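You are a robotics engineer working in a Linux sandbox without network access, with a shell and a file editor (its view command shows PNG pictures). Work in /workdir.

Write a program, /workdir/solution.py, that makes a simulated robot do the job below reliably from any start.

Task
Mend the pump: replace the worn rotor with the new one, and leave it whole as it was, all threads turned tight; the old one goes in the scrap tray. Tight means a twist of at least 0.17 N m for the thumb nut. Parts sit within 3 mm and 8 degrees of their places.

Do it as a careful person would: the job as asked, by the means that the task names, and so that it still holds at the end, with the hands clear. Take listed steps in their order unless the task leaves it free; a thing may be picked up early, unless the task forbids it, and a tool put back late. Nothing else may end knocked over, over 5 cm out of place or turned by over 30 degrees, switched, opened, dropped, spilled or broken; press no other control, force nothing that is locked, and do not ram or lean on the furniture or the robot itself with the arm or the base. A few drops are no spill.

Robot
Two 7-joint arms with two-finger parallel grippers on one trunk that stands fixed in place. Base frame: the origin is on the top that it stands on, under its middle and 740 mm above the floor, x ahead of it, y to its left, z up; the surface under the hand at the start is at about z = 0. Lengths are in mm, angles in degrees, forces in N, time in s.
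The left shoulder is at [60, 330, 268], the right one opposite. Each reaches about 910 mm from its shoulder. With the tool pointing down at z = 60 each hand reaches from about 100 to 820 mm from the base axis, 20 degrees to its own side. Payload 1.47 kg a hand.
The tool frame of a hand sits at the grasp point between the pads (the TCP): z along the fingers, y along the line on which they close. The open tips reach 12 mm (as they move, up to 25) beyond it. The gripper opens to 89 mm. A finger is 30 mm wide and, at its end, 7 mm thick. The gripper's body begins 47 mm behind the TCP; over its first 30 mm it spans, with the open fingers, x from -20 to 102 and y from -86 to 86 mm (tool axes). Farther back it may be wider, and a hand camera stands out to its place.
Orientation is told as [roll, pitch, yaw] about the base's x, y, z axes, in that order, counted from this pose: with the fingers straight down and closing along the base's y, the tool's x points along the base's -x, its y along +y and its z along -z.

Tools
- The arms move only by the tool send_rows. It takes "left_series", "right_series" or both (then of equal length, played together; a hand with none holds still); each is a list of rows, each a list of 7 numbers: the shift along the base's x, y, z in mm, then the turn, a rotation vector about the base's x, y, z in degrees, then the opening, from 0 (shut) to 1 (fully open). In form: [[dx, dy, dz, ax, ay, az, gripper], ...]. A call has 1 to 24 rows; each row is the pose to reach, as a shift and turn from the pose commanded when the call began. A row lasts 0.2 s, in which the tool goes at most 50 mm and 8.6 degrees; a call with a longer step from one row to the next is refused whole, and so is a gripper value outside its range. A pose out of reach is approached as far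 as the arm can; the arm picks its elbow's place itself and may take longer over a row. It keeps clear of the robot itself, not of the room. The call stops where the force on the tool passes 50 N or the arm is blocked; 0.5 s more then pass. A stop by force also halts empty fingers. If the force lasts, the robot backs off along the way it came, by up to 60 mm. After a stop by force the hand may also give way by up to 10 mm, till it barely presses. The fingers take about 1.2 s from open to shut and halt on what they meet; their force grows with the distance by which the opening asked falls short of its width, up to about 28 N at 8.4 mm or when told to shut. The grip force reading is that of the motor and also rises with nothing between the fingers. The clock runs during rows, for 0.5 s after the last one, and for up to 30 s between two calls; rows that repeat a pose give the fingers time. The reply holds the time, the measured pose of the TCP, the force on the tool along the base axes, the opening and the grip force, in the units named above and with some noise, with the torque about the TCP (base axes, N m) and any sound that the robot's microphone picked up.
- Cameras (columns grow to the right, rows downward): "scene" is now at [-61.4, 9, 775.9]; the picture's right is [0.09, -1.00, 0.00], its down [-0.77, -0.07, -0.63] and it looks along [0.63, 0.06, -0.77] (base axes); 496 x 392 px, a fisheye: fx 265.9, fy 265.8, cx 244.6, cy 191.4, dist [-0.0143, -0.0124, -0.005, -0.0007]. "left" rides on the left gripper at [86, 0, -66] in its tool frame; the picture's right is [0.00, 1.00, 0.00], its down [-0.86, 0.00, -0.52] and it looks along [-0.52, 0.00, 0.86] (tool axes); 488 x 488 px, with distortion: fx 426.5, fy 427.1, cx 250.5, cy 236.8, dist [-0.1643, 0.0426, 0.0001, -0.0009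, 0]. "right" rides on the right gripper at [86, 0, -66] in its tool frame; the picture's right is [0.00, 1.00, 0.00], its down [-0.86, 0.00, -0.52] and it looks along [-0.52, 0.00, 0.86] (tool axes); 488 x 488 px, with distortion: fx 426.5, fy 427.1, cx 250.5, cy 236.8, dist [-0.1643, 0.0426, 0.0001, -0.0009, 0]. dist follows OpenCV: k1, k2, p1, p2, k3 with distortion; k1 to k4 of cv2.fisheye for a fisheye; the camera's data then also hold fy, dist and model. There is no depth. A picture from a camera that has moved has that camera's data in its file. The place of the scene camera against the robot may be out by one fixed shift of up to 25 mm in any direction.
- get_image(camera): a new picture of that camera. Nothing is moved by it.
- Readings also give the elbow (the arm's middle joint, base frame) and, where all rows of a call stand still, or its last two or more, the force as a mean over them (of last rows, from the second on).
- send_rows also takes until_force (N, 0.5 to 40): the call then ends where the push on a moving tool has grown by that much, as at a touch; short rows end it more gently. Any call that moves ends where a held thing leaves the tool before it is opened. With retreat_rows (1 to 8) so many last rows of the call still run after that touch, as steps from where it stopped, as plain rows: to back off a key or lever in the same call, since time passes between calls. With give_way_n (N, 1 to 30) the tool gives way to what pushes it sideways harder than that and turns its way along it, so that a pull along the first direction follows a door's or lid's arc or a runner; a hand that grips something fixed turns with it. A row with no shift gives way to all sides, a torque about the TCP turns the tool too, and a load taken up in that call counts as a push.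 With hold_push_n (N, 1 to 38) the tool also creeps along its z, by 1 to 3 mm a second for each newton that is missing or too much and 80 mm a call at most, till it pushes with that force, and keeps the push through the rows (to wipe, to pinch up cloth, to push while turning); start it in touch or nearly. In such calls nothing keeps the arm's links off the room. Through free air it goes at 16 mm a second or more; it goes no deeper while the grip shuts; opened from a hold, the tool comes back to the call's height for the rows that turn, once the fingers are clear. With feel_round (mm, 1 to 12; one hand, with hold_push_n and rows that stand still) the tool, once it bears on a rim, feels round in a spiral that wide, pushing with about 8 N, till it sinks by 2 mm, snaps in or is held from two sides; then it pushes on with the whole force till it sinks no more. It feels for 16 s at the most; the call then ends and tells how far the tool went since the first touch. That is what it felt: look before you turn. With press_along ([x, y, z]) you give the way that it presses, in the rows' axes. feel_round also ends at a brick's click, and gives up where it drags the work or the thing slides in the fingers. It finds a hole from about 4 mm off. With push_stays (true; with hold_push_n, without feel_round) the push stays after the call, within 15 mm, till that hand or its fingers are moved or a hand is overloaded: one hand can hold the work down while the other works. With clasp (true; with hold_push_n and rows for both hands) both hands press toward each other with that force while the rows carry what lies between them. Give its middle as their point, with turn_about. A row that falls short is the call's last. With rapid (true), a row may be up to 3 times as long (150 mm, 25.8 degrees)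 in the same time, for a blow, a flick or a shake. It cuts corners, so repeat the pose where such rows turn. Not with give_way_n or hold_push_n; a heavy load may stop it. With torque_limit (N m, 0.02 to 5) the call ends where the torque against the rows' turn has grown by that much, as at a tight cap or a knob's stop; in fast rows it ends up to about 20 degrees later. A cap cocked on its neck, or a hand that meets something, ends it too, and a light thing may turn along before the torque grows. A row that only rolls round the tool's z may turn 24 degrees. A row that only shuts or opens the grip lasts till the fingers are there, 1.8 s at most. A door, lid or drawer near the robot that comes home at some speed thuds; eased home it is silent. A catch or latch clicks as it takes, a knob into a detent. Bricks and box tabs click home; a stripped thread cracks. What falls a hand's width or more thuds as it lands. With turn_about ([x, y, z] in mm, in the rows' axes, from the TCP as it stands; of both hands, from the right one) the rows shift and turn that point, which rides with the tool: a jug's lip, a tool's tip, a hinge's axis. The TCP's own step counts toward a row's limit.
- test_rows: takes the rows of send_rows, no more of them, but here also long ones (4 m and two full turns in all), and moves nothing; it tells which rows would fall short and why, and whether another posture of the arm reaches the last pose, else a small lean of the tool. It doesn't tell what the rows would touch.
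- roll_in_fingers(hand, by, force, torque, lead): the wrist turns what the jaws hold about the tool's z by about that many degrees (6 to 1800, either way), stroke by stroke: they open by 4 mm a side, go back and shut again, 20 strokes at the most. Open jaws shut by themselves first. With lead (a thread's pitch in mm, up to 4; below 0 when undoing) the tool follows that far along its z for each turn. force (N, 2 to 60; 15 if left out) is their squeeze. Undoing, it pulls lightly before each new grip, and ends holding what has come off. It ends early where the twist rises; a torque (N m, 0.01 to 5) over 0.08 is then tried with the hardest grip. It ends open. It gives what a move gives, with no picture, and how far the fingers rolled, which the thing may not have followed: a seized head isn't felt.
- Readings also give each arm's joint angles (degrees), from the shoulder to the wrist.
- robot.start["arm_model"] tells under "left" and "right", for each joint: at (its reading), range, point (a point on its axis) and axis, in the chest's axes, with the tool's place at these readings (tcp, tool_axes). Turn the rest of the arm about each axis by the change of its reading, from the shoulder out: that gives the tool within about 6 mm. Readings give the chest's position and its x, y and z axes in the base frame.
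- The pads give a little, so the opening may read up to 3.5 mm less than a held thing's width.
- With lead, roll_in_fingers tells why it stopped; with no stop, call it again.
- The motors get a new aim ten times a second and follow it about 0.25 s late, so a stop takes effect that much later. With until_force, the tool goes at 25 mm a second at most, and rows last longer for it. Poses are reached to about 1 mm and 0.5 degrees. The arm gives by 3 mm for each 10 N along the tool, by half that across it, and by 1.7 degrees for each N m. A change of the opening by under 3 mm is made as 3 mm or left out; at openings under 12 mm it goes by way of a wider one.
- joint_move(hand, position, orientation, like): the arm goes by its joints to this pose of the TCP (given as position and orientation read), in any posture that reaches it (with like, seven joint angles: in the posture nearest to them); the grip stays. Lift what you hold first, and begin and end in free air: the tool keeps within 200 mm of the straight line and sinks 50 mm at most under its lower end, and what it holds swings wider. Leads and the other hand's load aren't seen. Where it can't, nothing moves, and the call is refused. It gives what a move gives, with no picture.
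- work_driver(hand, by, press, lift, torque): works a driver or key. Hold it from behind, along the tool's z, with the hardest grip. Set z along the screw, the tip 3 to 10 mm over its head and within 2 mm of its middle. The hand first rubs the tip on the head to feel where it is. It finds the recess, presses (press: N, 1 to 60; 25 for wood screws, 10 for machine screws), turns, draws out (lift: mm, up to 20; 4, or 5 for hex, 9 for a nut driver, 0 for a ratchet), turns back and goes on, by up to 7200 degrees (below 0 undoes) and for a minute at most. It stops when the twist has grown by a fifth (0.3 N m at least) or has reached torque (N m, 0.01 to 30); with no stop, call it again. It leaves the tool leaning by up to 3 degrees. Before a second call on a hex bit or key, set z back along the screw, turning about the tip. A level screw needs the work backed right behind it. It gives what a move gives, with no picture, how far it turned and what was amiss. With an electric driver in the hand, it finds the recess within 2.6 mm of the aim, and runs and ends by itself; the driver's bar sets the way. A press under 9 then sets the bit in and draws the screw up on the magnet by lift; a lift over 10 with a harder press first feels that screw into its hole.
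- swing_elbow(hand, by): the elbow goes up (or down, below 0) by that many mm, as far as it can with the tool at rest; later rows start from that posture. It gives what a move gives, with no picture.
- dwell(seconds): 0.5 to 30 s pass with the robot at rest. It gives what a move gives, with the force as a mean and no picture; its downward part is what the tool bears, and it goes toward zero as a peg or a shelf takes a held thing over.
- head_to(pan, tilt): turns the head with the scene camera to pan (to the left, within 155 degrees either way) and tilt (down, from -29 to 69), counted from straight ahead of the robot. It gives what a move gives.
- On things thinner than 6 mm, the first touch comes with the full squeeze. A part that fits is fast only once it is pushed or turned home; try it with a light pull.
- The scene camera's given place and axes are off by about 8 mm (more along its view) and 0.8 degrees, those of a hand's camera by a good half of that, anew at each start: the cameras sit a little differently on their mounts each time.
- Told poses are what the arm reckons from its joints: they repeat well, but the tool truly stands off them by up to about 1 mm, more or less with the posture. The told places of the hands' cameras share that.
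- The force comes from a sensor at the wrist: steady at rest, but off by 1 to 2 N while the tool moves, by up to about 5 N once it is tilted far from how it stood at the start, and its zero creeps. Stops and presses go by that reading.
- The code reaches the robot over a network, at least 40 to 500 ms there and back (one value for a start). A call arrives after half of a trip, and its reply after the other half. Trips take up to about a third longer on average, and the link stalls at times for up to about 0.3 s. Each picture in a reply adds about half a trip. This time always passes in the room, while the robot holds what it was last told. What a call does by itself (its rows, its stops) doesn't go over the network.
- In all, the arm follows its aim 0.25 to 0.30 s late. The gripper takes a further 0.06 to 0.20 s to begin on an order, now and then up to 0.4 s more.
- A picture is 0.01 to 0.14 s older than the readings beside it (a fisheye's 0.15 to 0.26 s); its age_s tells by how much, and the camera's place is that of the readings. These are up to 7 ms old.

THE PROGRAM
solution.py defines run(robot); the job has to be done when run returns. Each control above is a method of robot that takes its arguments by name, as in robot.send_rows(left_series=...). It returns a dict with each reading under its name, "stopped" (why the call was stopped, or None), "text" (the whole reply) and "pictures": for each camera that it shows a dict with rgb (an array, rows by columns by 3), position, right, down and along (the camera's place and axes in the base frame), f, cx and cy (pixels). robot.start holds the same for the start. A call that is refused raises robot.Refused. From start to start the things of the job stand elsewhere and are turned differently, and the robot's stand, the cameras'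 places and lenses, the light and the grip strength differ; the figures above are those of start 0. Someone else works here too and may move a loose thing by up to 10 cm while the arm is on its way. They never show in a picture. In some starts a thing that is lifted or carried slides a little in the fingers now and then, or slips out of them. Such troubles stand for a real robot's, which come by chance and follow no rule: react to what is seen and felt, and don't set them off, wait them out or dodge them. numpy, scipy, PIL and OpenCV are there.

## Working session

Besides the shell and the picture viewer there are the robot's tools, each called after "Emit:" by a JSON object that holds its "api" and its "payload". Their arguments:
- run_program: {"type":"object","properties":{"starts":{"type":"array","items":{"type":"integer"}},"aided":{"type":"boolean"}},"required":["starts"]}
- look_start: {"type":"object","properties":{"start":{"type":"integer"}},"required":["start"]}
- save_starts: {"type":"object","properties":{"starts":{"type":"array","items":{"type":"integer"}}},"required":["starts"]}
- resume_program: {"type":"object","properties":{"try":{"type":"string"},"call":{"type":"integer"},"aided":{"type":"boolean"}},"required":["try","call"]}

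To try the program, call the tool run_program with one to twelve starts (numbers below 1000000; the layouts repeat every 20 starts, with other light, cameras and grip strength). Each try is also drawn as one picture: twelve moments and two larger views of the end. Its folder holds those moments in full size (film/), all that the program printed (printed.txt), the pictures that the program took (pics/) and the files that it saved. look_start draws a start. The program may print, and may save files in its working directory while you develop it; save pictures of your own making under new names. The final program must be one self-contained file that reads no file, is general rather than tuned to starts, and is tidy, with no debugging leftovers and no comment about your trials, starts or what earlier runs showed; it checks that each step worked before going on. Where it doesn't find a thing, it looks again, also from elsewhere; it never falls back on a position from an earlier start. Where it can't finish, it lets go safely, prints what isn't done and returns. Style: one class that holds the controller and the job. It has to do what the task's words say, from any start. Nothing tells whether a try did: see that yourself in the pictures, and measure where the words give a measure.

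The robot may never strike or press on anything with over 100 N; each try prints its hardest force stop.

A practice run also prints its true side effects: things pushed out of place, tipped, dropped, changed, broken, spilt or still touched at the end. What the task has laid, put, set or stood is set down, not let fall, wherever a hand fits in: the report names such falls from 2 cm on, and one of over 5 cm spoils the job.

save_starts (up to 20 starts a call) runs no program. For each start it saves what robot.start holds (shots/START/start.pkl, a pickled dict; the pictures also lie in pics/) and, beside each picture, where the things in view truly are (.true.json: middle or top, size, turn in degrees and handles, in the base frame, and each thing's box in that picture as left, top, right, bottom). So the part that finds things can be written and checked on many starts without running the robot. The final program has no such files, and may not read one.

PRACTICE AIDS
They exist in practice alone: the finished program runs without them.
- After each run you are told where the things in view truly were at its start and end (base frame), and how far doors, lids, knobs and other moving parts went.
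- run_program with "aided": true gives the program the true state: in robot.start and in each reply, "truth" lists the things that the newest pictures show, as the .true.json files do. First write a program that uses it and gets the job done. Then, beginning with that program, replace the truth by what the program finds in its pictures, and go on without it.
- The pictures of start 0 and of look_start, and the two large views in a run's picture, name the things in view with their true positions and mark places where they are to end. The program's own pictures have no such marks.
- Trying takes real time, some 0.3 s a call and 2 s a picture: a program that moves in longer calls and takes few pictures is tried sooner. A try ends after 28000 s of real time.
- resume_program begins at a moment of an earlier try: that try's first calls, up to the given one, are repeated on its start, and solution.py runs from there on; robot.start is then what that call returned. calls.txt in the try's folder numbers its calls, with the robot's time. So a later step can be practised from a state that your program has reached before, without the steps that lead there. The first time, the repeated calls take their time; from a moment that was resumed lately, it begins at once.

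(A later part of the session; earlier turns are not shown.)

View /workdir/dev/m_scene_0.png

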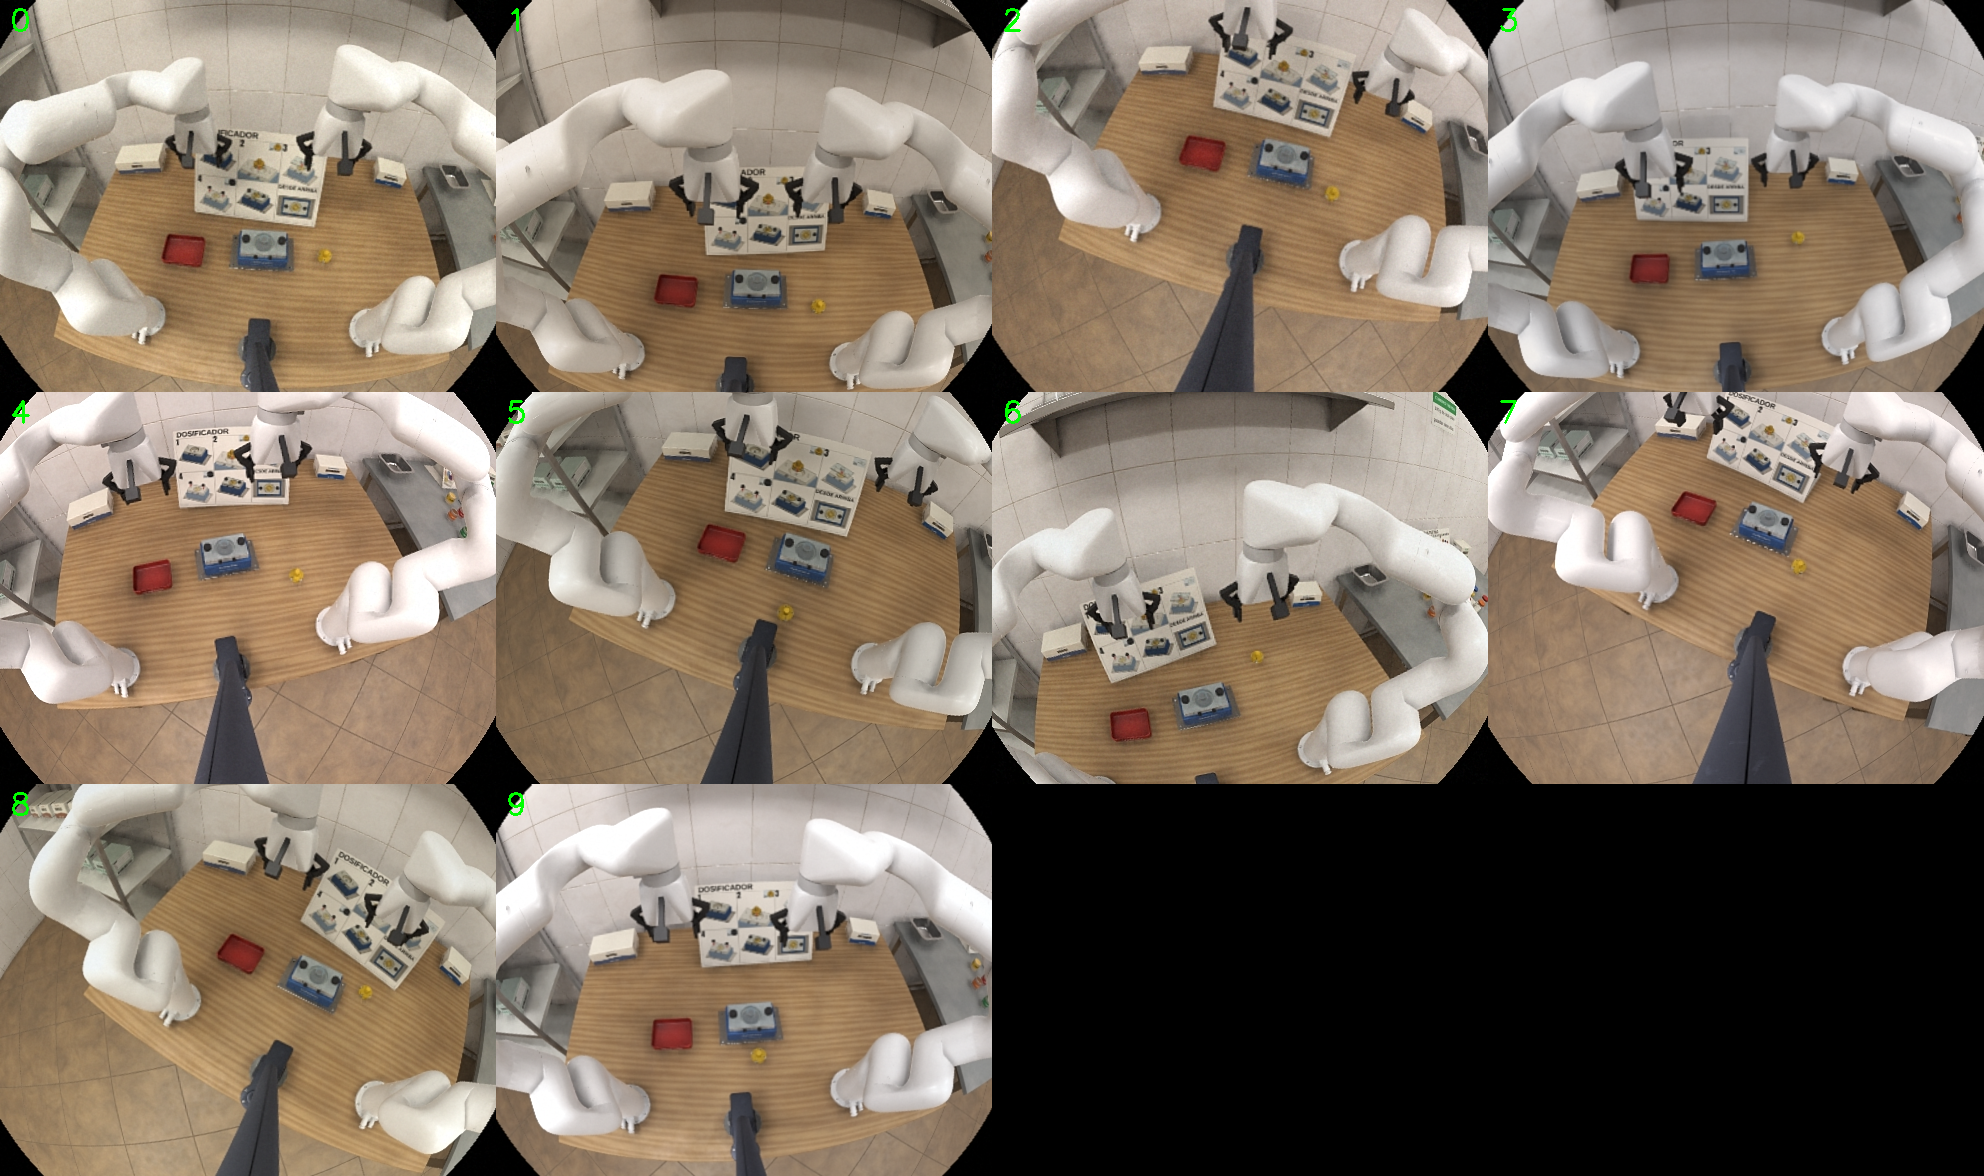

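View /workdir/dev/m_scene_1.png

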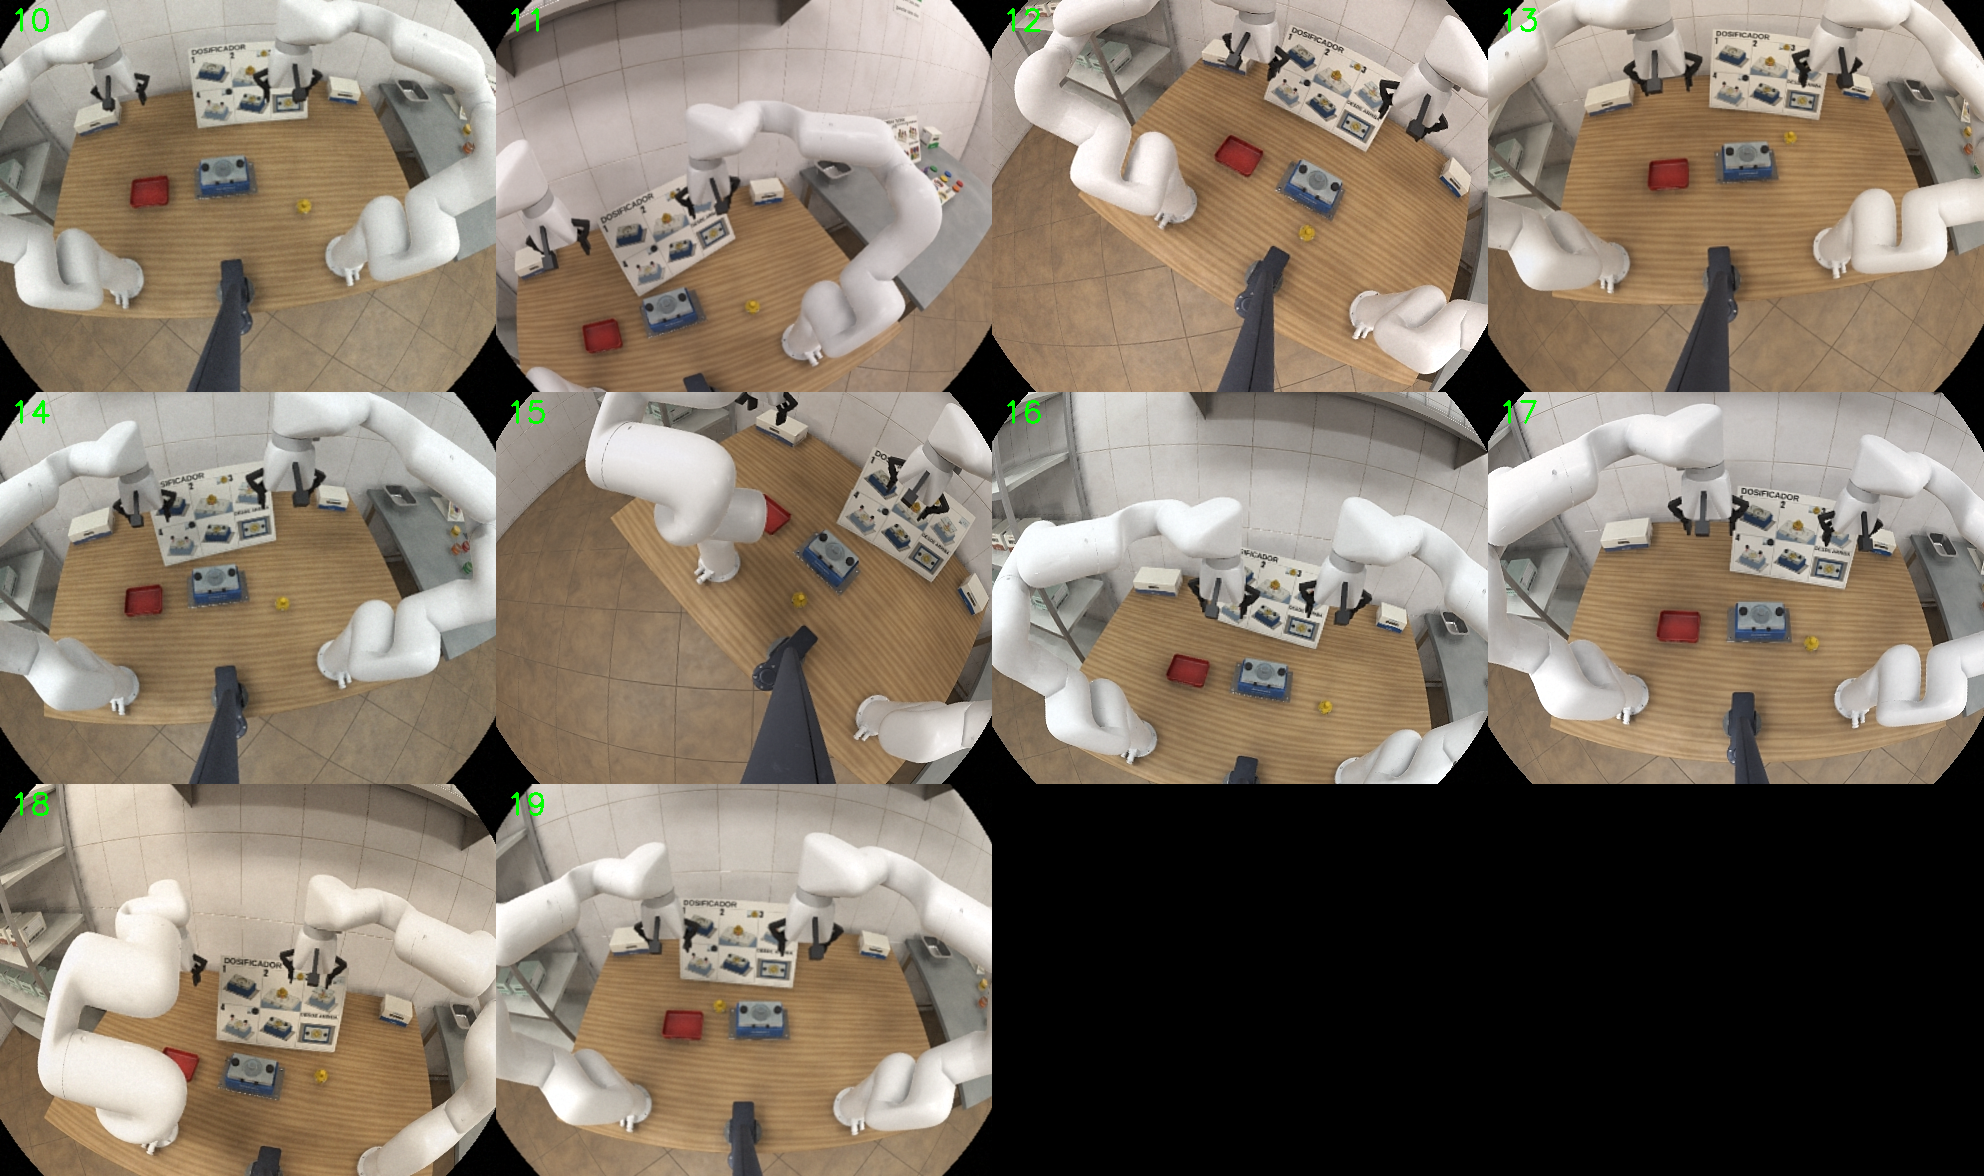

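```bash
cd /workdir; cat > dev/base.py <<'EOF'
import numpy as np, cv2, pickle
from scipy.spatial.transform import Rotation as Rot
DOWN = np.diag([-1.0, 1.0, -1.0])
def rpy(o): return Rot.from_euler('xyz', o, degrees=True)
class Base:
    def __init__(s, robot):
        s.r = robot; s.last = robot.start; s.n = 0
        s.grip = {h: min(1.0, robot.start[h+'_width']/89) for h in ('left','right')}
    def pos(s,h): return np.array(s.last[h+'_position'],float)
    def rot(s,h): return rpy(s.last[h+'_orientation'])
    def take(s,r,show=True):
        if 'left_position' in r: s.last = r
        return r
    def say(s,h,tag=''):
        r=s.last
        print(tag,'t',r['time_s'],h,'p',r[h+'_position'],'o',r[h+'_orientation'],'F',r[h+'_contact_force'],'M',r[h+'_moment'],'w',r[h+'_width'],'g',r[h+'_gripper_force'],'j',r[h+'_joint angles'],'stop',r['stopped'])
    def rows(s,h,rows,**kw):
        s.grip[h]=rows[-1][6]
        return s.take(s.r.send_rows(**{h+'_series':[[float(v) for v in r] for r in rows]},**kw))
    def move(s,h,p=None,o=None,g=None,step=40,turn=8,hold=0,**kw):
        g = s.grip[h] if g is None else g
        while True:
            d = np.zeros(3) if p is None else np.array(p,float)-s.pos(h)
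            w = np.zeros(3) if o is None else (rpy(o)*s.rot(h).inv()).as_rotvec(degrees=True)
            n = int(max(1,np.ceil(np.linalg.norm(d)/step),np.ceil(np.linalg.norm(w)/turn)))
            m = min(n,24-hold)
            rows=[[*(d*(i+1)/n),*(w*(i+1)/n),g] for i in range(m)]
            rows+= [rows[-1]]*hold
            r=s.rows(h,rows,**kw)
            if m==n or r['stopped']: return r
    def pic(s,c,name):
        r=s.r.get_image(camera=c)
        p=r['pictures'][c]
        pickle.dump(p,open(name+'.pkl','wb'))
        cv2.imwrite(name+'.png',p['rgb'][:,:,::-1])
        return r
EOF
cat > dev/e1.py <<'EOF'
def run(robot):
    b=Base(robot)
    print([k for k in robot.start]); print(dir(robot))
    r=b.move('left',[300,330,330]); print(r['text']); print([k for k in r], r['pictures'].keys() if 'pictures' in r else None)
    b.move('right',[400,100,330],[0,-25,0]); b.say('right'); r=b.pic('right','leaf1'); print(r['text'], [k for k in r])
    b.move('right',[440,28,300],[0,-25,0]); b.say('right'); b.pic('right','leaf2')
    b.move('right',[440,160,300],[0,-25,0]); b.say('right'); b.pic('right','leaf3')
    b.move('right',[440,-100,300],[0,-25,0]); b.say('right'); b.pic('right','leaf4')
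    b.move('right',[400,0,200],[0,-25,0]); b.say('right'); b.pic('right','leaf5')
    b.move('right',[310,0,200],[0,0,0]); b.say('right'); b.pic('right','pump1')
    b.move('right',[310,0,135],[0,0,0]); b.say('right'); b.pic('right','pump2')
    b.move('right',[350,0,160],[0,25,0]); b.say('right'); b.pic('right','pump3')
    b.move('right',[305,-200,160],[0,0,0]); b.say('right'); b.pic('right','rot1')
    b.move('right',[305,-200,70],[0,0,0]); b.say('right'); b.pic('right','rot2')
    b.move('right',[330,-200,80],[0,25,0]); b.say('right'); b.pic('right','rot3')
    b.move('right',[330,-200,50],[0,-20,0]); b.say('right'); b.pic('right','rot4')
    b.move('right',[305,-270,100],[0,0,0])
    for g in (1,0.75,0.5,0.35,0.25,0.15,0):
        b.move('right',[305,-290,40],[0,0,0],g=g,hold=5); b.say('right','above')
        b.pic('right','fing%d'%(g*100))
        r=b.move('right',[305,-290,0],until_force=3,step=2); b.say('right','touch %s'%g)
    print(r['text'])
    b.move('right',[305,-270,100],[0,0,0])
EOF
cat dev/base.py dev/e1.py > solution.py
```

```text
(no output)
```

Emit:
{"api": "run_program", "payload": {"starts": [0], "aided": true}}

```text
start 0: the program ran to its end; ended at 70 s after 48 calls; force stops 0; side effects: none; picture: runs/003_start0/film.png
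truly, at the start (base frame, mm): new rotor middle [305.0, -200.0, 18.0], turned 78.0 degrees; pump cover middle [310.0, 0.0, 87.0], turned -90.0 degrees; thumb nut middle [310.0, 52.0, 89.0], turned -90.0 degrees; thumb nut middle [310.0, -52.0, 89.0], turned -90.0 degrees; worn rotor middle [310.0, 0.0, 74.0], turned -90.0 degrees; scrap tray top [290.0, 250.0, 4.0], turned -90.0 degrees; leaflet middle [530.0, 28.0, 133.0], turned -95.0 degrees; scrap tray middle [290.0, 250.0, 14.0], turned -90.0 degrees
truly, at the end (base frame, mm): new rotor middle [305.0, -200.0, 18.0], turned 78.0 degrees; pump cover middle [310.0, 0.0, 87.0], turned -90.0 degrees; thumb nut middle [310.0, 52.0, 89.0], turned -90.0 degrees; thumb nut middle [310.0, -52.0, 89.0], turned -90.0 degrees; worn rotor middle [310.0, 0.0, 74.0], turned -90.0 degrees; scrap tray top [290.0, 250.0, 4.0], turned -90.0 degrees; scrap tray middle [290.0, 250.0, 14.0], turned -90.0 degrees; leaflet middle [530.0, 28.0, 133.0], turned -95.0 degrees
ool got
above t 54.6 right p [305.0, -290.2, 40.0] o [0.2, 0.3, 0.0] F [0.0, 0.3, 0.1] M [-0.04, 0.0, 0.0] w 21.8 g 0.1 j [38.5, -21.9, -38.0, 172.1, -28.0, 28.7, -152.3] stop None
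touch 0.25 t 57.8 right p [305.1, -289.4, 25.6] o [0.2, 0.3, 0.0] F [-0.5, 0.0, 1.0] M [-0.04, -0.01, -0.01] w 21.8 g 0.5 j [40.2, -16.7, -39.5, 172.3, -27.0, 23.3, -152.9] stop stopped in row 10 (right hand): the force on the tool changed by as much as was asked; the commanded pose now lies on the row's line, as far along as the tool got
above t 59.8 right p [305.0, -290.8, 39.3] o [-0.3, -0.2, 0.0] F [-0.1, 0.4, 0.0] M [-0.06, -0.03, 0.0] w 13.3 g 0.1 j [37.8, -21.9, -37.3, 172.4, -29.2, 28.2, -151.2] stop None
touch 0.15 t 63.0 right p [305.2, -289.8, 25.2] o [-0.2, -0.2, 0.0] F [-0.3, 0.0, 1.4] M [0.02, -0.03, 0.0] w 13.3 g 0.0 j [39.4, -16.8, -38.7, 172.6, -28.2, 22.9, -151.8] stop stopped in row 10 (right hand): the force on the tool changed by as much as was asked; the commanded pose now lies on the row's line, as far along as the tool got
above t 65.0 right p [304.5, -290.3, 40.4] o [0.2, 0.3, 0.0] F [-0.1, 0.4, 0.1] M [-0.06, -0.03, -0.01] w 0.0 g 21.6 j [38.5, -22.1, -38.0, 172.1, -28.1, 28.9, -152.2] stop None
touch 0 t 68.3 right p [304.9, -290.0, 24.4] o [0.2, 0.3, 0.0] F [-0.5, -0.6, 1.2] M [0.09, -0.04, 0.0] w 0.0 g 21.5 j [40.3, -16.5, -39.7, 172.3, -26.9, 23.1, -153.1] stop stopped in row 10 (right hand): the force on the tool changed by as much as was asked; the commanded pose now lies on the row's line, as far along as the tool got
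time_s: 68.3
left_position: [299.8, 329.8, 329.6]
left_orientation: [0.0, 0.0, 0.0]
left_contact_force: [0.3, 0.1, -0.2]
left_moment: [-0.03, 0.05, -0.01]
left_width: 88.9
left_gripper_force: 0.0
left_joint angles: [30.2, -50.9, -18.0, 137.8, -13.8, 91.6, -161.8]
left_elbow: [-101.0, 443.1, 492.1]
right_position: [304.9, -290.0, 24.4]
right_orientation: [0.2, 0.3, 0.0]
right_contact_force: [-0.5, -0.6, 1.2]
right_moment: [0.09, -0.04, 0.0]
right_width: 0.0
right_gripper_force: 21.5
right_joint angles: [40.3, -16.5, -39.7, 172.3, -26.9, 23.1, -153.1]
right_elbow: [48.0, -384.0, 560.1]
right joints allow a turn about the tool's z of: [360.0, -50.0]
chest position: [-0.1, -0.0, 267.9]
chest axes: [[1.0, 0.0, 0.0], [0.0, 1.0, 0.0], [0.0, 0.0, 1.0]]
head pan, tilt: [5.2, 50.6]
stopped in row 10 (right hand): the force on the tool changed by as much as was asked; the commanded pose now lies on the row's line, as far along as the tool got
```

```bash
cd /workdir; ls runs/003_start0 runs/003_start0/*/ | head -100; cat runs/003_start0/printed.txt | cut -c1-260 | head -90; head -20 runs/003_start0/calls.txt | cut -c1-200
```

```text
runs/003_start0:
calls.txt
film
film.png
fing0.pkl
fing0.png
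fing100.pkl
fing100.png
fing15.pkl
fing15.png
fing25.pkl
fing25.png
fing35.pkl
fing35.png
fing50.pkl
fing50.png
fing75.pkl
fing75.png
leaf1.pkl
leaf1.png
leaf2.pkl
leaf2.png
leaf3.pkl
leaf3.png
leaf4.pkl
leaf4.png
leaf5.pkl
leaf5.png
pics
printed.txt
pump1.pkl
pump1.png
pump2.pkl
pump2.png
pump3.pkl
pump3.png
rot1.pkl
rot1.png
rot2.pkl
rot2.png
rot3.pkl
rot3.png
rot4.pkl
rot4.png
solution.py

runs/003_start0/film/:
00_0s.png
01_6s.png
02_11s.png
03_23s.png
04_30s.png
05_36s.png
06_42s.png
07_47s.png
08_53s.png
09_63s.png
10_68s.png
11_70s.png

runs/003_start0/pics/:
000_left.json
000_left.png
000_right.json
000_right.png
000_scene.json
000_scene.png
003_right.json
003_right.png
006_right.json
006_right.png
008_right.json
008_right.png
010_right.json
010_right.png
013_right.json
013_right.png
015_right.json
015_right.png
018_right.json
018_right.png
020_right.json
020_right.png
022_right.json
022_right.png
025_right.json
025_right.png
027_right.json
027_right.png
029_right.json
029_right.png
033_right.json
033_right.png
037_right.json
037_right.png
041_right.json
041_right.png
045_right.json
045_right.png
049_right.json
['stopped', 'text', 'time_s', 'left_position', 'left_orientation', 'left_contact_force', 'left_moment', 'left_width', 'left_gripper_force', 'left_joint angles', 'left_elbow', 'right_position', 'right_orientation', 'right_contact_force', 'right_moment', 'right_
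['Refused', '__class__', '__delattr__', '__dict__', '__dir__', '__doc__', '__eq__', '__firstlineno__', '__format__', '__ge__', '__getattr__', '__getattribute__', '__getstate__', '__gt__', '__hash__', '__init__', '__init_subclass__', '__le__', '__lt__', '__modu
time_s: 2.1
left_position: [299.8, 329.8, 329.5]
left_orientation: [-0.1, -0.1, 0.0]
left_contact_force: [-0.2, 0.1, 0.0]
left_moment: [-0.01, -0.02, 0.0]
left_width: 88.9
left_gripper_force: 0.0
left_joint angles: [30.1, -51.0, -18.0, 137.9, -13.8, 91.5, -161.8]
left_elbow: [-101.8, 442.0, 491.2]
right_position: [367.5, -135.2, 347.4]
right_orientation: [0.0, 0.0, 0.0]
right_contact_force: [-0.1, 0.0, 0.0]
right_moment: [0.0, -0.02, 0.0]
right_width: 88.9
right_gripper_force: 0.0
right_joint angles: [59.8, -24.1, -21.5, 119.0, -8.7, 83.7, -139.1]
right_elbow: [39.0, -404.8, 555.0]
left joints allow a turn about the tool's z of: [100.0, -360.0]
chest position: [-0.1, -0.0, 267.9]
chest axes: [[1.0, 0.0001, 0.0], [-0.0001, 1.0, 0.0], [0.0, 0.0, 1.0]]
head pan, tilt: [5.2, 50.6]
['stopped', 'text', 'time_s', 'left_position', 'left_orientation', 'left_contact_force', 'left_moment', 'left_width', 'left_gripper_force', 'left_joint angles', 'left_elbow', 'right_position', 'right_orientation', 'right_contact_force', 'right_moment', 'right_
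 t 4.1 right p [400.3, 100.7, 330.2] o [-0.2, -24.9, 0.1] F [-0.2, 0.2, -0.1] M [-0.03, -0.05, -0.02] w 88.9 g 0.0 j [64.8, 2.9, -5.2, 102.4, -23.7, 63.7, -111.9] stop None
taken ['stopped', 'text', 'taken', 'truth', 'pictures']
 t 6.0 right p [439.6, 27.6, 299.9] o [0.3, -25.3, -0.1] F [-0.1, 0.3, -0.1] M [-0.04, -0.02, -0.03] w 88.9 g 0.1 j [59.4, -4.3, -9.1, 116.2, -24.7, 53.6, -117.4] stop None
 t 8.1 right p [440.6, 159.7, 299.1] o [-0.1, -24.8, -0.1] F [-0.2, 0.3, -0.4] M [-0.03, -0.05, -0.02] w 88.9 g 0.0 j [66.3, 17.7, -8.6, 88.6, -21.0, 62.2, -113.5] stop None
 t 10.8 right p [439.1, -100.3, 300.4] o [0.2, -25.1, 0.2] F [-0.4, 0.2, -0.2] M [-0.03, -0.05, -0.02] w 88.9 g 0.0 j [57.4, -22.9, -17.7, 133.4, -28.9, 51.9, -125.6] stop None
 t 12.8 right p [400.3, 0.1, 200.1] o [-0.2, -24.9, 0.1] F [-0.4, 0.6, 0.0] M [-0.07, -0.06, -0.04] w 88.9 g 0.1 j [60.1, -6.6, -9.6, 134.5, -32.3, 40.2, -106.9] stop None
 t 14.8 right p [309.7, 0.0, 200.3] o [-0.1, 0.0, -0.1] F [-0.3, -0.1, 0.1] M [0.01, -0.04, 0.0] w 88.9 g 0.0 j [64.3, -8.9, -10.9, 131.2, -2.1, 57.7, -125.3] stop None
 t 16.5 right p [310.7, 0.2, 134.4] o [-0.1, 0.0, -0.1] F [-0.1, 0.1, 0.2] M [-0.02, -0.01, 0.0] w 88.9 g 0.1 j [63.7, -2.8, -10.8, 136.7, -0.8, 46.1, -126.5] stop None
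 t 18.6 right p [349.9, 0.2, 161.1] o [0.3, 25.0, 0.2] F [-0.1, -0.1, 0.3] M [0.0, -0.03, -0.01] w 88.9 g 0.1 j [54.8, 13.4, -15.4, 111.5, 19.8, 76.4, -149.2] stop None
 t 21.2 right p [304.6, -200.0, 159.3] o [-0.3, -0.1, 0.0] F [0.3, 0.3, 0.1] M [-0.04, 0.05, 0.0] w 88.9 g 0.1 j [46.7, -36.3, -18.5, 159.3, -13.4, 56.4, -140.8] stop None
 t 23.0 right p [304.5, -201.1, 69.8] o [0.1, 0.2, 0.0] F [-0.3, 0.3, 0.0] M [-0.06, -0.04, 0.0] w 88.9 g 0.0 j [47.4, -21.4, -23.0, 166.6, -14.5, 34.2, -142.1] stop None
 t 25.1 right p [330.4, -198.8, 80.0] o [-0.1, 24.9, -0.1] F [-0.2, -0.4, 0.3] M [0.06, -0.07, -0.02] w 88.9 g 0.0 j [54.0, 1.3, -33.8, 141.5, 10.3, 61.5, -166.7] stop None
 t 27.6 right p [330.0, -199.8, 50.6] o [0.3, -20.1, 0.1] F [0.0, 0.3, 0.4] M [-0.04, 0.01, -0.02] w 88.9 g 0.0 j [18.6, -14.0, -1.4, 171.8, -64.2, 6.4, -100.0] stop None
above t 31.8 right p [305.4, -290.8, 40.9] o [-0.5, 0.3, 0.0] F [-0.3, 0.2, 0.2] M [-0.04, -0.05, 0.0] w 88.9 g 0.0 j [38.1, -22.0, -37.1, 171.9, -28.5, 29.3, -151.5] stop None
touch 1 t 36.3 right p [305.6, -289.7, 12.7] o [-0.4, 0.3, 0.0] F [-0.6, 0.1, 1.2] M [0.03, -0.07, 0.0] w 88.9 g 0.0 j [41.9, -11.7, -40.3, 172.3, -25.4, 18.7, -153.6] stop stopped in row 16 (right hand): the force on the tool changed by as much as was asked; 
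above t 38.3 right p [305.1, -289.8, 39.7] o [-0.3, -0.2, -0.5] F [0.0, 0.1, 0.0] M [-0.02, 0.0, 0.0] w 66.7 g 0.1 j [37.9, -21.9, -37.0, 172.3, -29.0, 28.4, -150.7] stop None
touch 0.75 t 42.1 right p [305.1, -290.1, 19.7] o [-0.2, -0.1, -0.4] F [0.0, -0.4, 1.3] M [0.05, 0.02, -0.01] w 66.7 g 0.1 j [40.1, -14.7, -39.3, 172.6, -27.5, 20.9, -151.9] stop stopped in row 12 (right hand): the force on the tool changed by as much as was a
above t 44.1 right p [304.2, -290.1, 39.5] o [0.2, -0.1, 0.1] F [-0.4, 0.3, 0.0] M [-0.05, -0.06, 0.0] w 44.1 g 0.1 j [38.1, -22.1, -37.8, 172.5, -28.7, 28.2, -152.0] stop None
touch 0.5 t 47.4 right p [304.6, -290.0, 23.9] o [0.2, -0.1, 0.1] F [-0.3, 0.4, 1.6] M [-0.08, -0.01, 0.0] w 44.1 g 0.1 j [39.8, -16.4, -39.5, 172.7, -27.6, 22.4, -152.7] stop stopped in row 10 (right hand): the force on the tool changed by as much as was aske
above t 49.4 right p [305.8, -290.8, 39.8] o [-0.3, -0.1, 0.1] F [0.4, -0.2, -0.1] M [0.03, 0.05, 0.0] w 31.2 g 0.1 j [38.0, -21.8, -37.4, 172.2, -28.9, 28.5, -151.4] stop None
touch 0.35 t 52.5 right p [305.2, -290.1, 24.9] o [-0.3, -0.1, 0.1] F [-0.5, 0.6, 0.9] M [-0.04, -0.05, 0.0] w 31.2 g 0.4 j [39.6, -16.6, -38.8, 172.5, -28.0, 23.0, -152.0] stop stopped in row 9 (right hand): the force on the tool changed by as much as was ask
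above t 54.6 right p [305.0, -290.2, 40.0] o [0.2, 0.3, 0.0] F [0.0, 0.3, 0.1] M [-0.04, 0.0, 0.0] w 21.8 g 0.1 j [38.5, -21.9, -38.0, 172.1, -28.0, 28.7, -152.3] stop None
touch 0.25 t 57.8 right p [305.1, -289.4, 25.6] o [0.2, 0.3, 0.0] F [-0.5, 0.0, 1.0] M [-0.04, -0.01, -0.01] w 21.8 g 0.5 j [40.2, -16.7, -39.5, 172.3, -27.0, 23.3, -152.9] stop stopped in row 10 (right hand): the force on the tool changed by as much as was as
above t 59.8 right p [305.0, -290.8, 39.3] o [-0.3, -0.2, 0.0] F [-0.1, 0.4, 0.0] M [-0.06, -0.03, 0.0] w 13.3 g 0.1 j [37.8, -21.9, -37.3, 172.4, -29.2, 28.2, -151.2] stop None
touch 0.15 t 63.0 right p [305.2, -289.8, 25.2] o [-0.2, -0.2, 0.0] F [-0.3, 0.0, 1.4] M [0.02, -0.03, 0.0] w 13.3 g 0.0 j [39.4, -16.8, -38.7, 172.6, -28.2, 22.9, -151.8] stop stopped in row 10 (right hand): the force on the tool changed by as much as was ask
above t 65.0 right p [304.5, -290.3, 40.4] o [0.2, 0.3, 0.0] F [-0.1, 0.4, 0.1] M [-0.06, -0.03, -0.01] w 0.0 g 21.6 j [38.5, -22.1, -38.0, 172.1, -28.1, 28.9, -152.2] stop None
touch 0 t 68.3 right p [304.9, -290.0, 24.4] o [0.2, 0.3, 0.0] F [-0.5, -0.6, 1.2] M [0.09, -0.04, 0.0] w 0.0 g 21.5 j [40.3, -16.5, -39.7, 172.3, -26.9, 23.1, -153.1] stop stopped in row 10 (right hand): the force on the tool changed by as much as was asked; 
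time_s: 68.3
left_position: [299.8, 329.8, 329.6]
left_orientation: [0.0, 0.0, 0.0]
left_contact_force: [0.3, 0.1, -0.2]
left_moment: [-0.03, 0.05, -0.01]
left_width: 88.9
left_gripper_force: 0.0
left_joint angles: [30.2, -50.9, -18.0, 137.8, -13.8, 91.6, -161.8]
left_elbow: [-101.0, 443.1, 492.1]
right_position: [304.9, -290.0, 24.4]
right_orientation: [0.2, 0.3, 0.0]
right_contact_force: [-0.5, -0.6, 1.2]
right_moment: [0.09, -0.04, 0.0]
right_width: 0.0
right_gripper_force: 21.5
right_joint angles: [40.3, -16.5, -39.7, 172.3, -26.9, 23.1, -153.1]
right_elbow: [48.0, -384.0, 560.1]
right joints allow a turn about the tool's z of: [360.0, -50.0]
chest position: [-0.1, -0.0, 267.9]
chest axes: [[1.0, 0.0, 0.0], [0.0, 1.0, 0.0], [0.0, 0.0, 1.0]]
head pan, tilt: [5.2, 50.6]
stopped in row 10 (right hand): the force on the tool changed by as much as was asked; the commanded pose now lies on the row's line, as far along as the tool got
1 2.1 s send_rows
2 4.1 s send_rows
3 4.3 s get_image
4 6.0 s send_rows
5 6.3 s get_image
6 8.1 s send_rows
7 8.4 s get_image
8 10.8 s send_rows
9 11.0 s get_image
10 12.8 s send_rows
11 13.1 s get_image
12 14.8 s send_rows
13 15.2 s get_image
14 16.5 s send_rows
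15 16.8 s get_image
16 18.6 s send_rows
17 18.9 s get_image
18 21.2 s send_rows
19 21.5 s get_image
20 23.0 s send_rows
```

```bash
cd /workdir; cat > dev/mont.py <<'EOF'
import sys, cv2, numpy as np
# usage: mont.py out cols scale rot files...
out=sys.argv[1]; cols=int(sys.argv[2]); sc=float(sys.argv[3]); rot=int(sys.argv[4])
ims=[]
for f in sys.argv[5:]:
    crop=None
    if '@' in f:
        f,c=f.split('@'); crop=[int(v) for v in c.split(',')]
    im=cv2.imread(f)
    if crop: im=im[crop[1]:crop[3],crop[0]:crop[2]]
    if rot: im=im[::-1,::-1]
    im=cv2.resize(im,None,fx=sc,fy=sc,interpolation=cv2.INTER_CUBIC)
    cv2.putText(im,'/'.join(f.split('/')[-3:])[-40:],(3,14),0,0.45,(0,255,0),1)
    ims.append(im)
H=max(i.shape[0] for i in ims); W=max(i.shape[1] for i in ims)
ims=[cv2.copyMakeBorder(i,0,H-i.shape[0],0,W-i.shape[1],0) for i in ims]
while len(ims)%cols: ims.append(ims[0]*0)
cv2.imwrite(out,np.vstack([np.hstack(ims[i:i+cols]) for i in range(0,len(ims),cols)]))
EOF
R=runs/003_start0; python3 dev/mont.py dev/a.png 2 1.6 1 $R/leaf3.png $R/leaf2.png $R/leaf4.png $R/leaf5.png;  python3 dev/mont.py dev/b.png 3 1.3 0 $R/pump[123].png $R/rot[234].png
```

```text
(no output)
```

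View /workdir/dev/a.png

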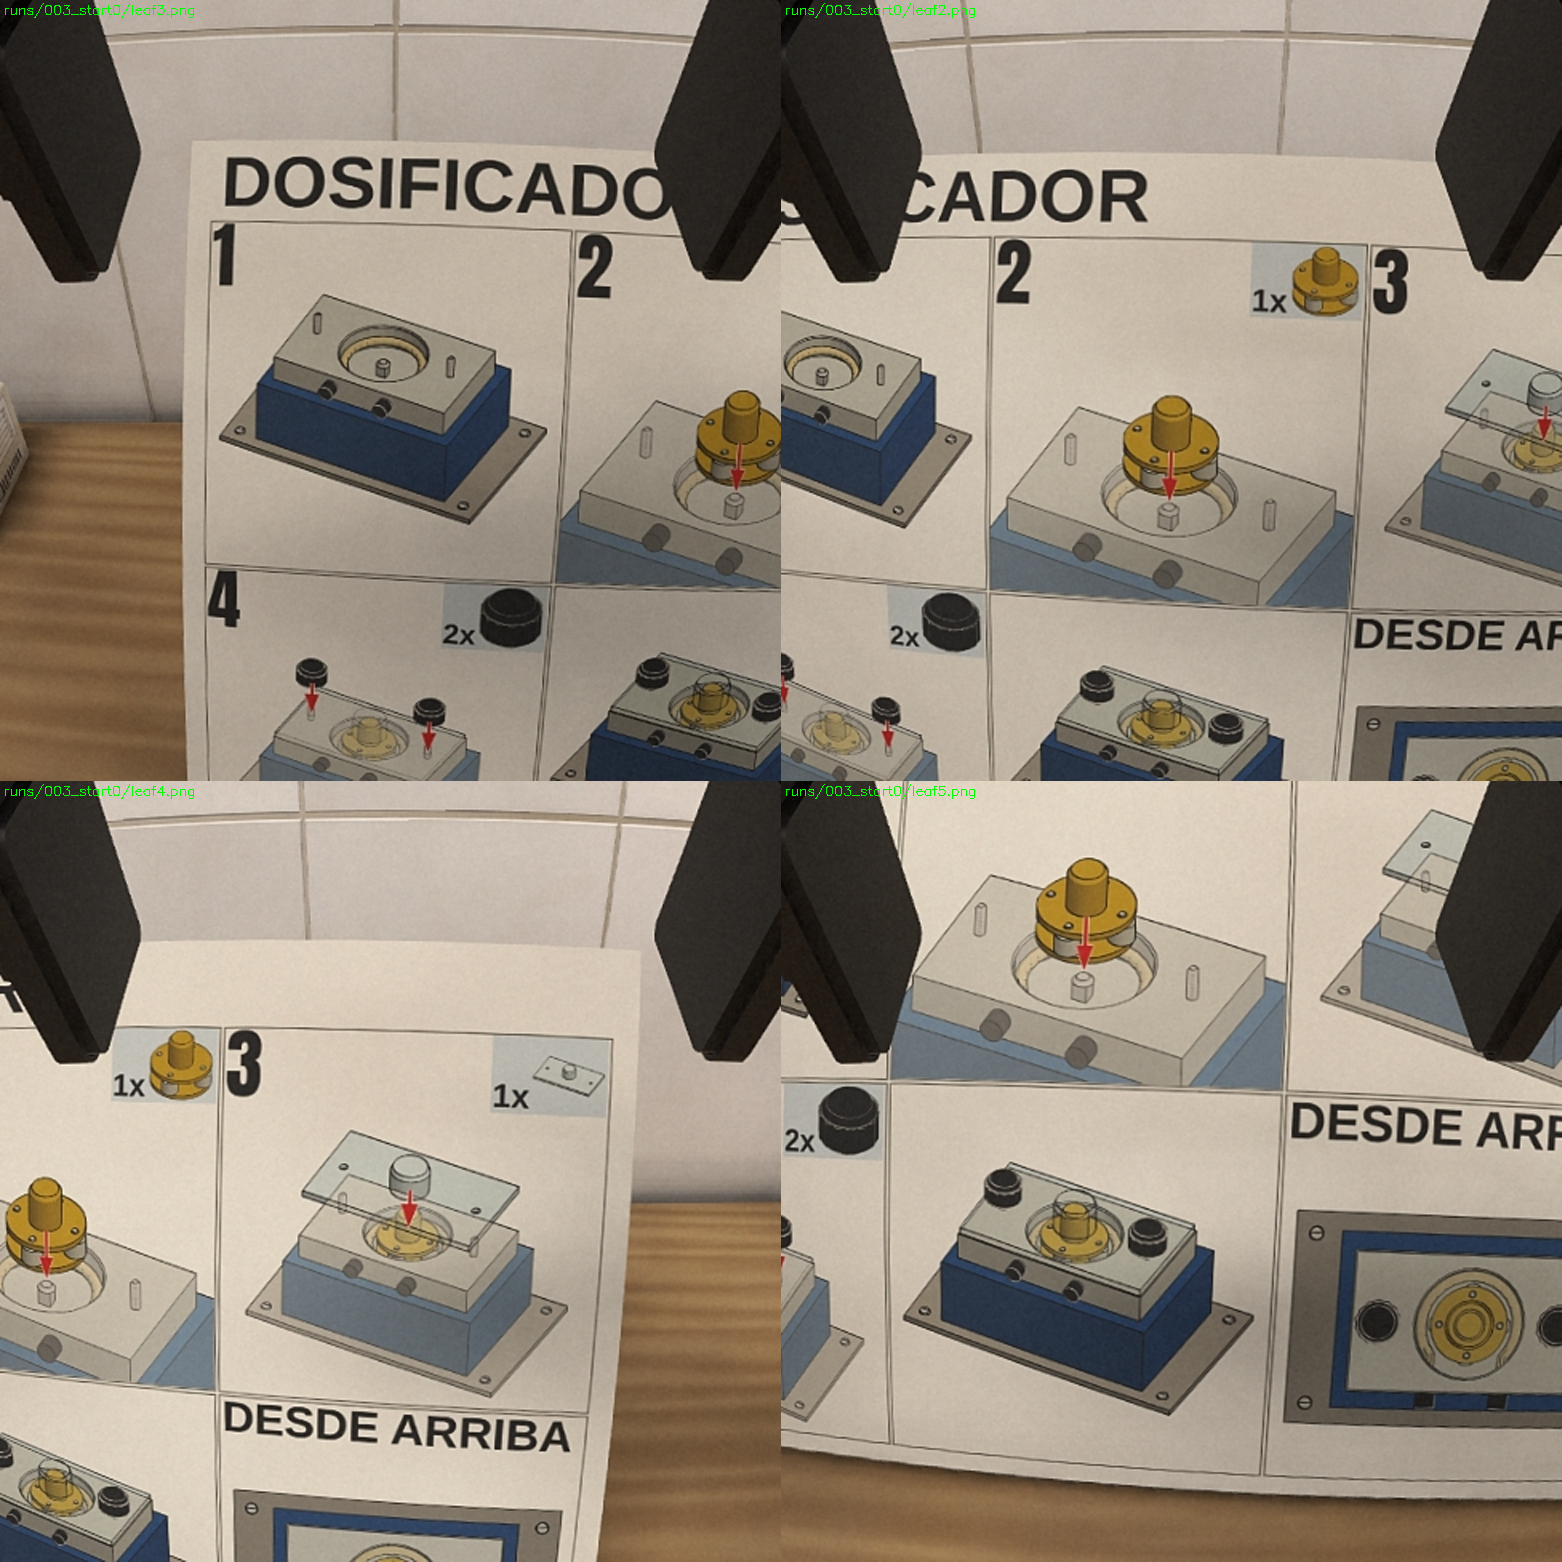

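View /workdir/dev/b.png

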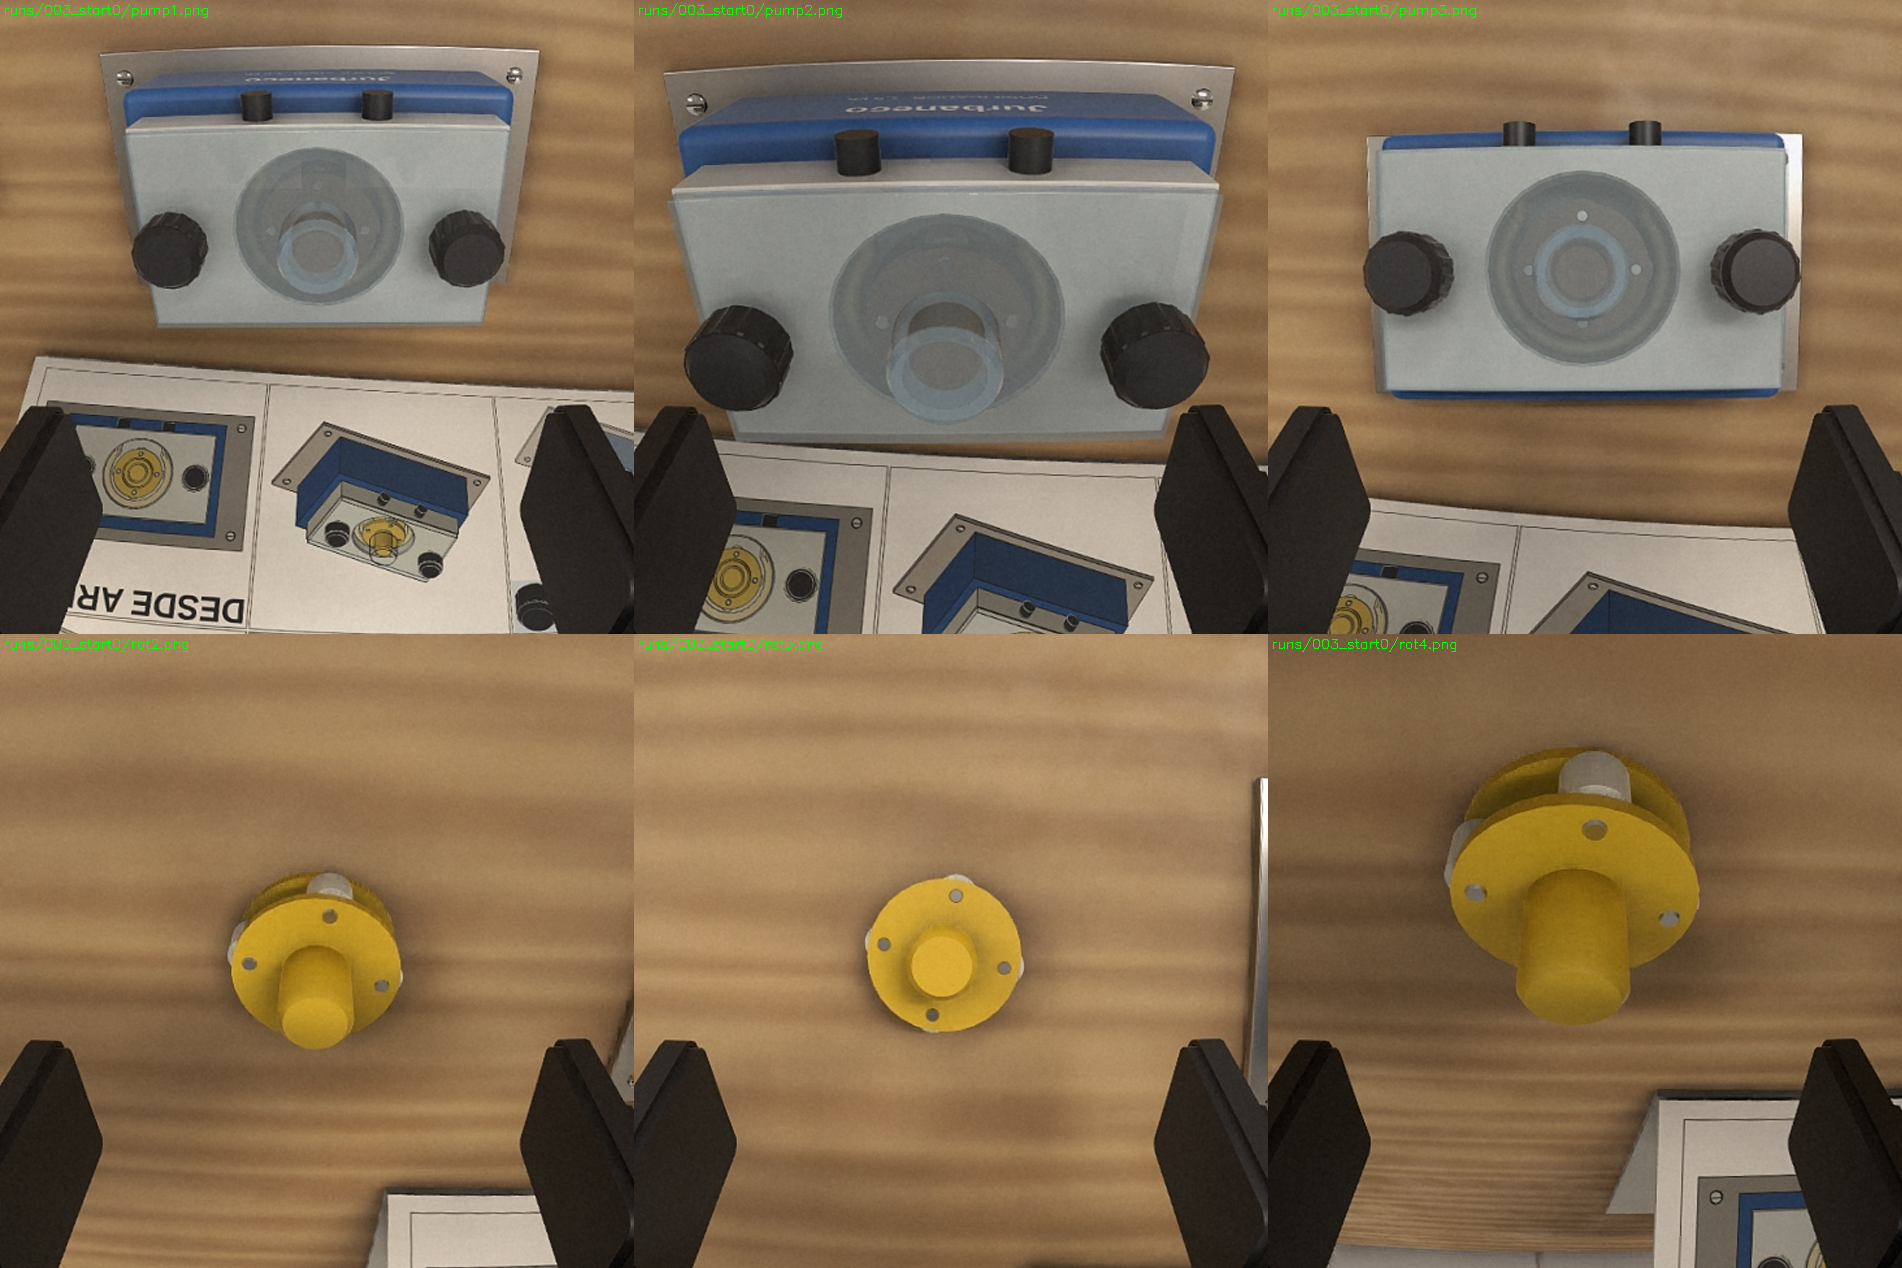

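```bash
cd /workdir; cat >> dev/base.py <<'EOF'
    def truth(s,names=None,cam='scene'):
        r=s.r.get_image(camera=cam)
        t=r['truth']
        if isinstance(t,dict): t=t.get('things',t)
        for x in t:
            if 'centre' in x and (names is None or any(n in x['name'] for n in names)): print('   T',x['name'],x['centre'],x['size'],'yaw',x['yaw'],'tilt',x['tilt'],x['foot_top_z'])
        return t
    def tail(s):
        L=s.last['text'].split('\n')
        print('   >>',[l for l in L if not l.startswith(('left_','right_','chest','head','time_s'))], {k:v for k,v in s.last.items() if not k.startswith(('left_','right_','chest','head','time_s','text','truth','pictures','stopped'))})
EOF
cat > dev/e2.py <<'EOF'
def run(robot):
    b=Base(robot)
    print(robot.start['truth'])
    h='right'
    b.move('left',[300,330,330])
    b.move(h,[310,-52,160],[0,0,-45],g=0.45); b.say(h)
    b.move(h,[310,-52,109],[0,0,-45],g=0.45,step=10,hold=2); b.say(h); b.pic(h,'n0')
    b.move(h,g=0); b.say(h); b.pic(h,'n1')
    b.truth(['nut'],h)
    for i in range(8):
        b.take(robot.roll_in_fingers(hand=h,by=-360,lead=-1.0,force=20)); b.say(h); b.tail()
        b.truth(['nut'],h)
        if b.last[h+'_width']<26: break
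    b.pic(h,'n2')
    b.move(h,b.pos(h)+[0,0,30],step=3,until_force=8); b.say(h); b.pic(h,'n3')
    b.truth(['nut'],h)
EOF
cat dev/base.py dev/e2.py > solution.py
```

```text
(no output)
```

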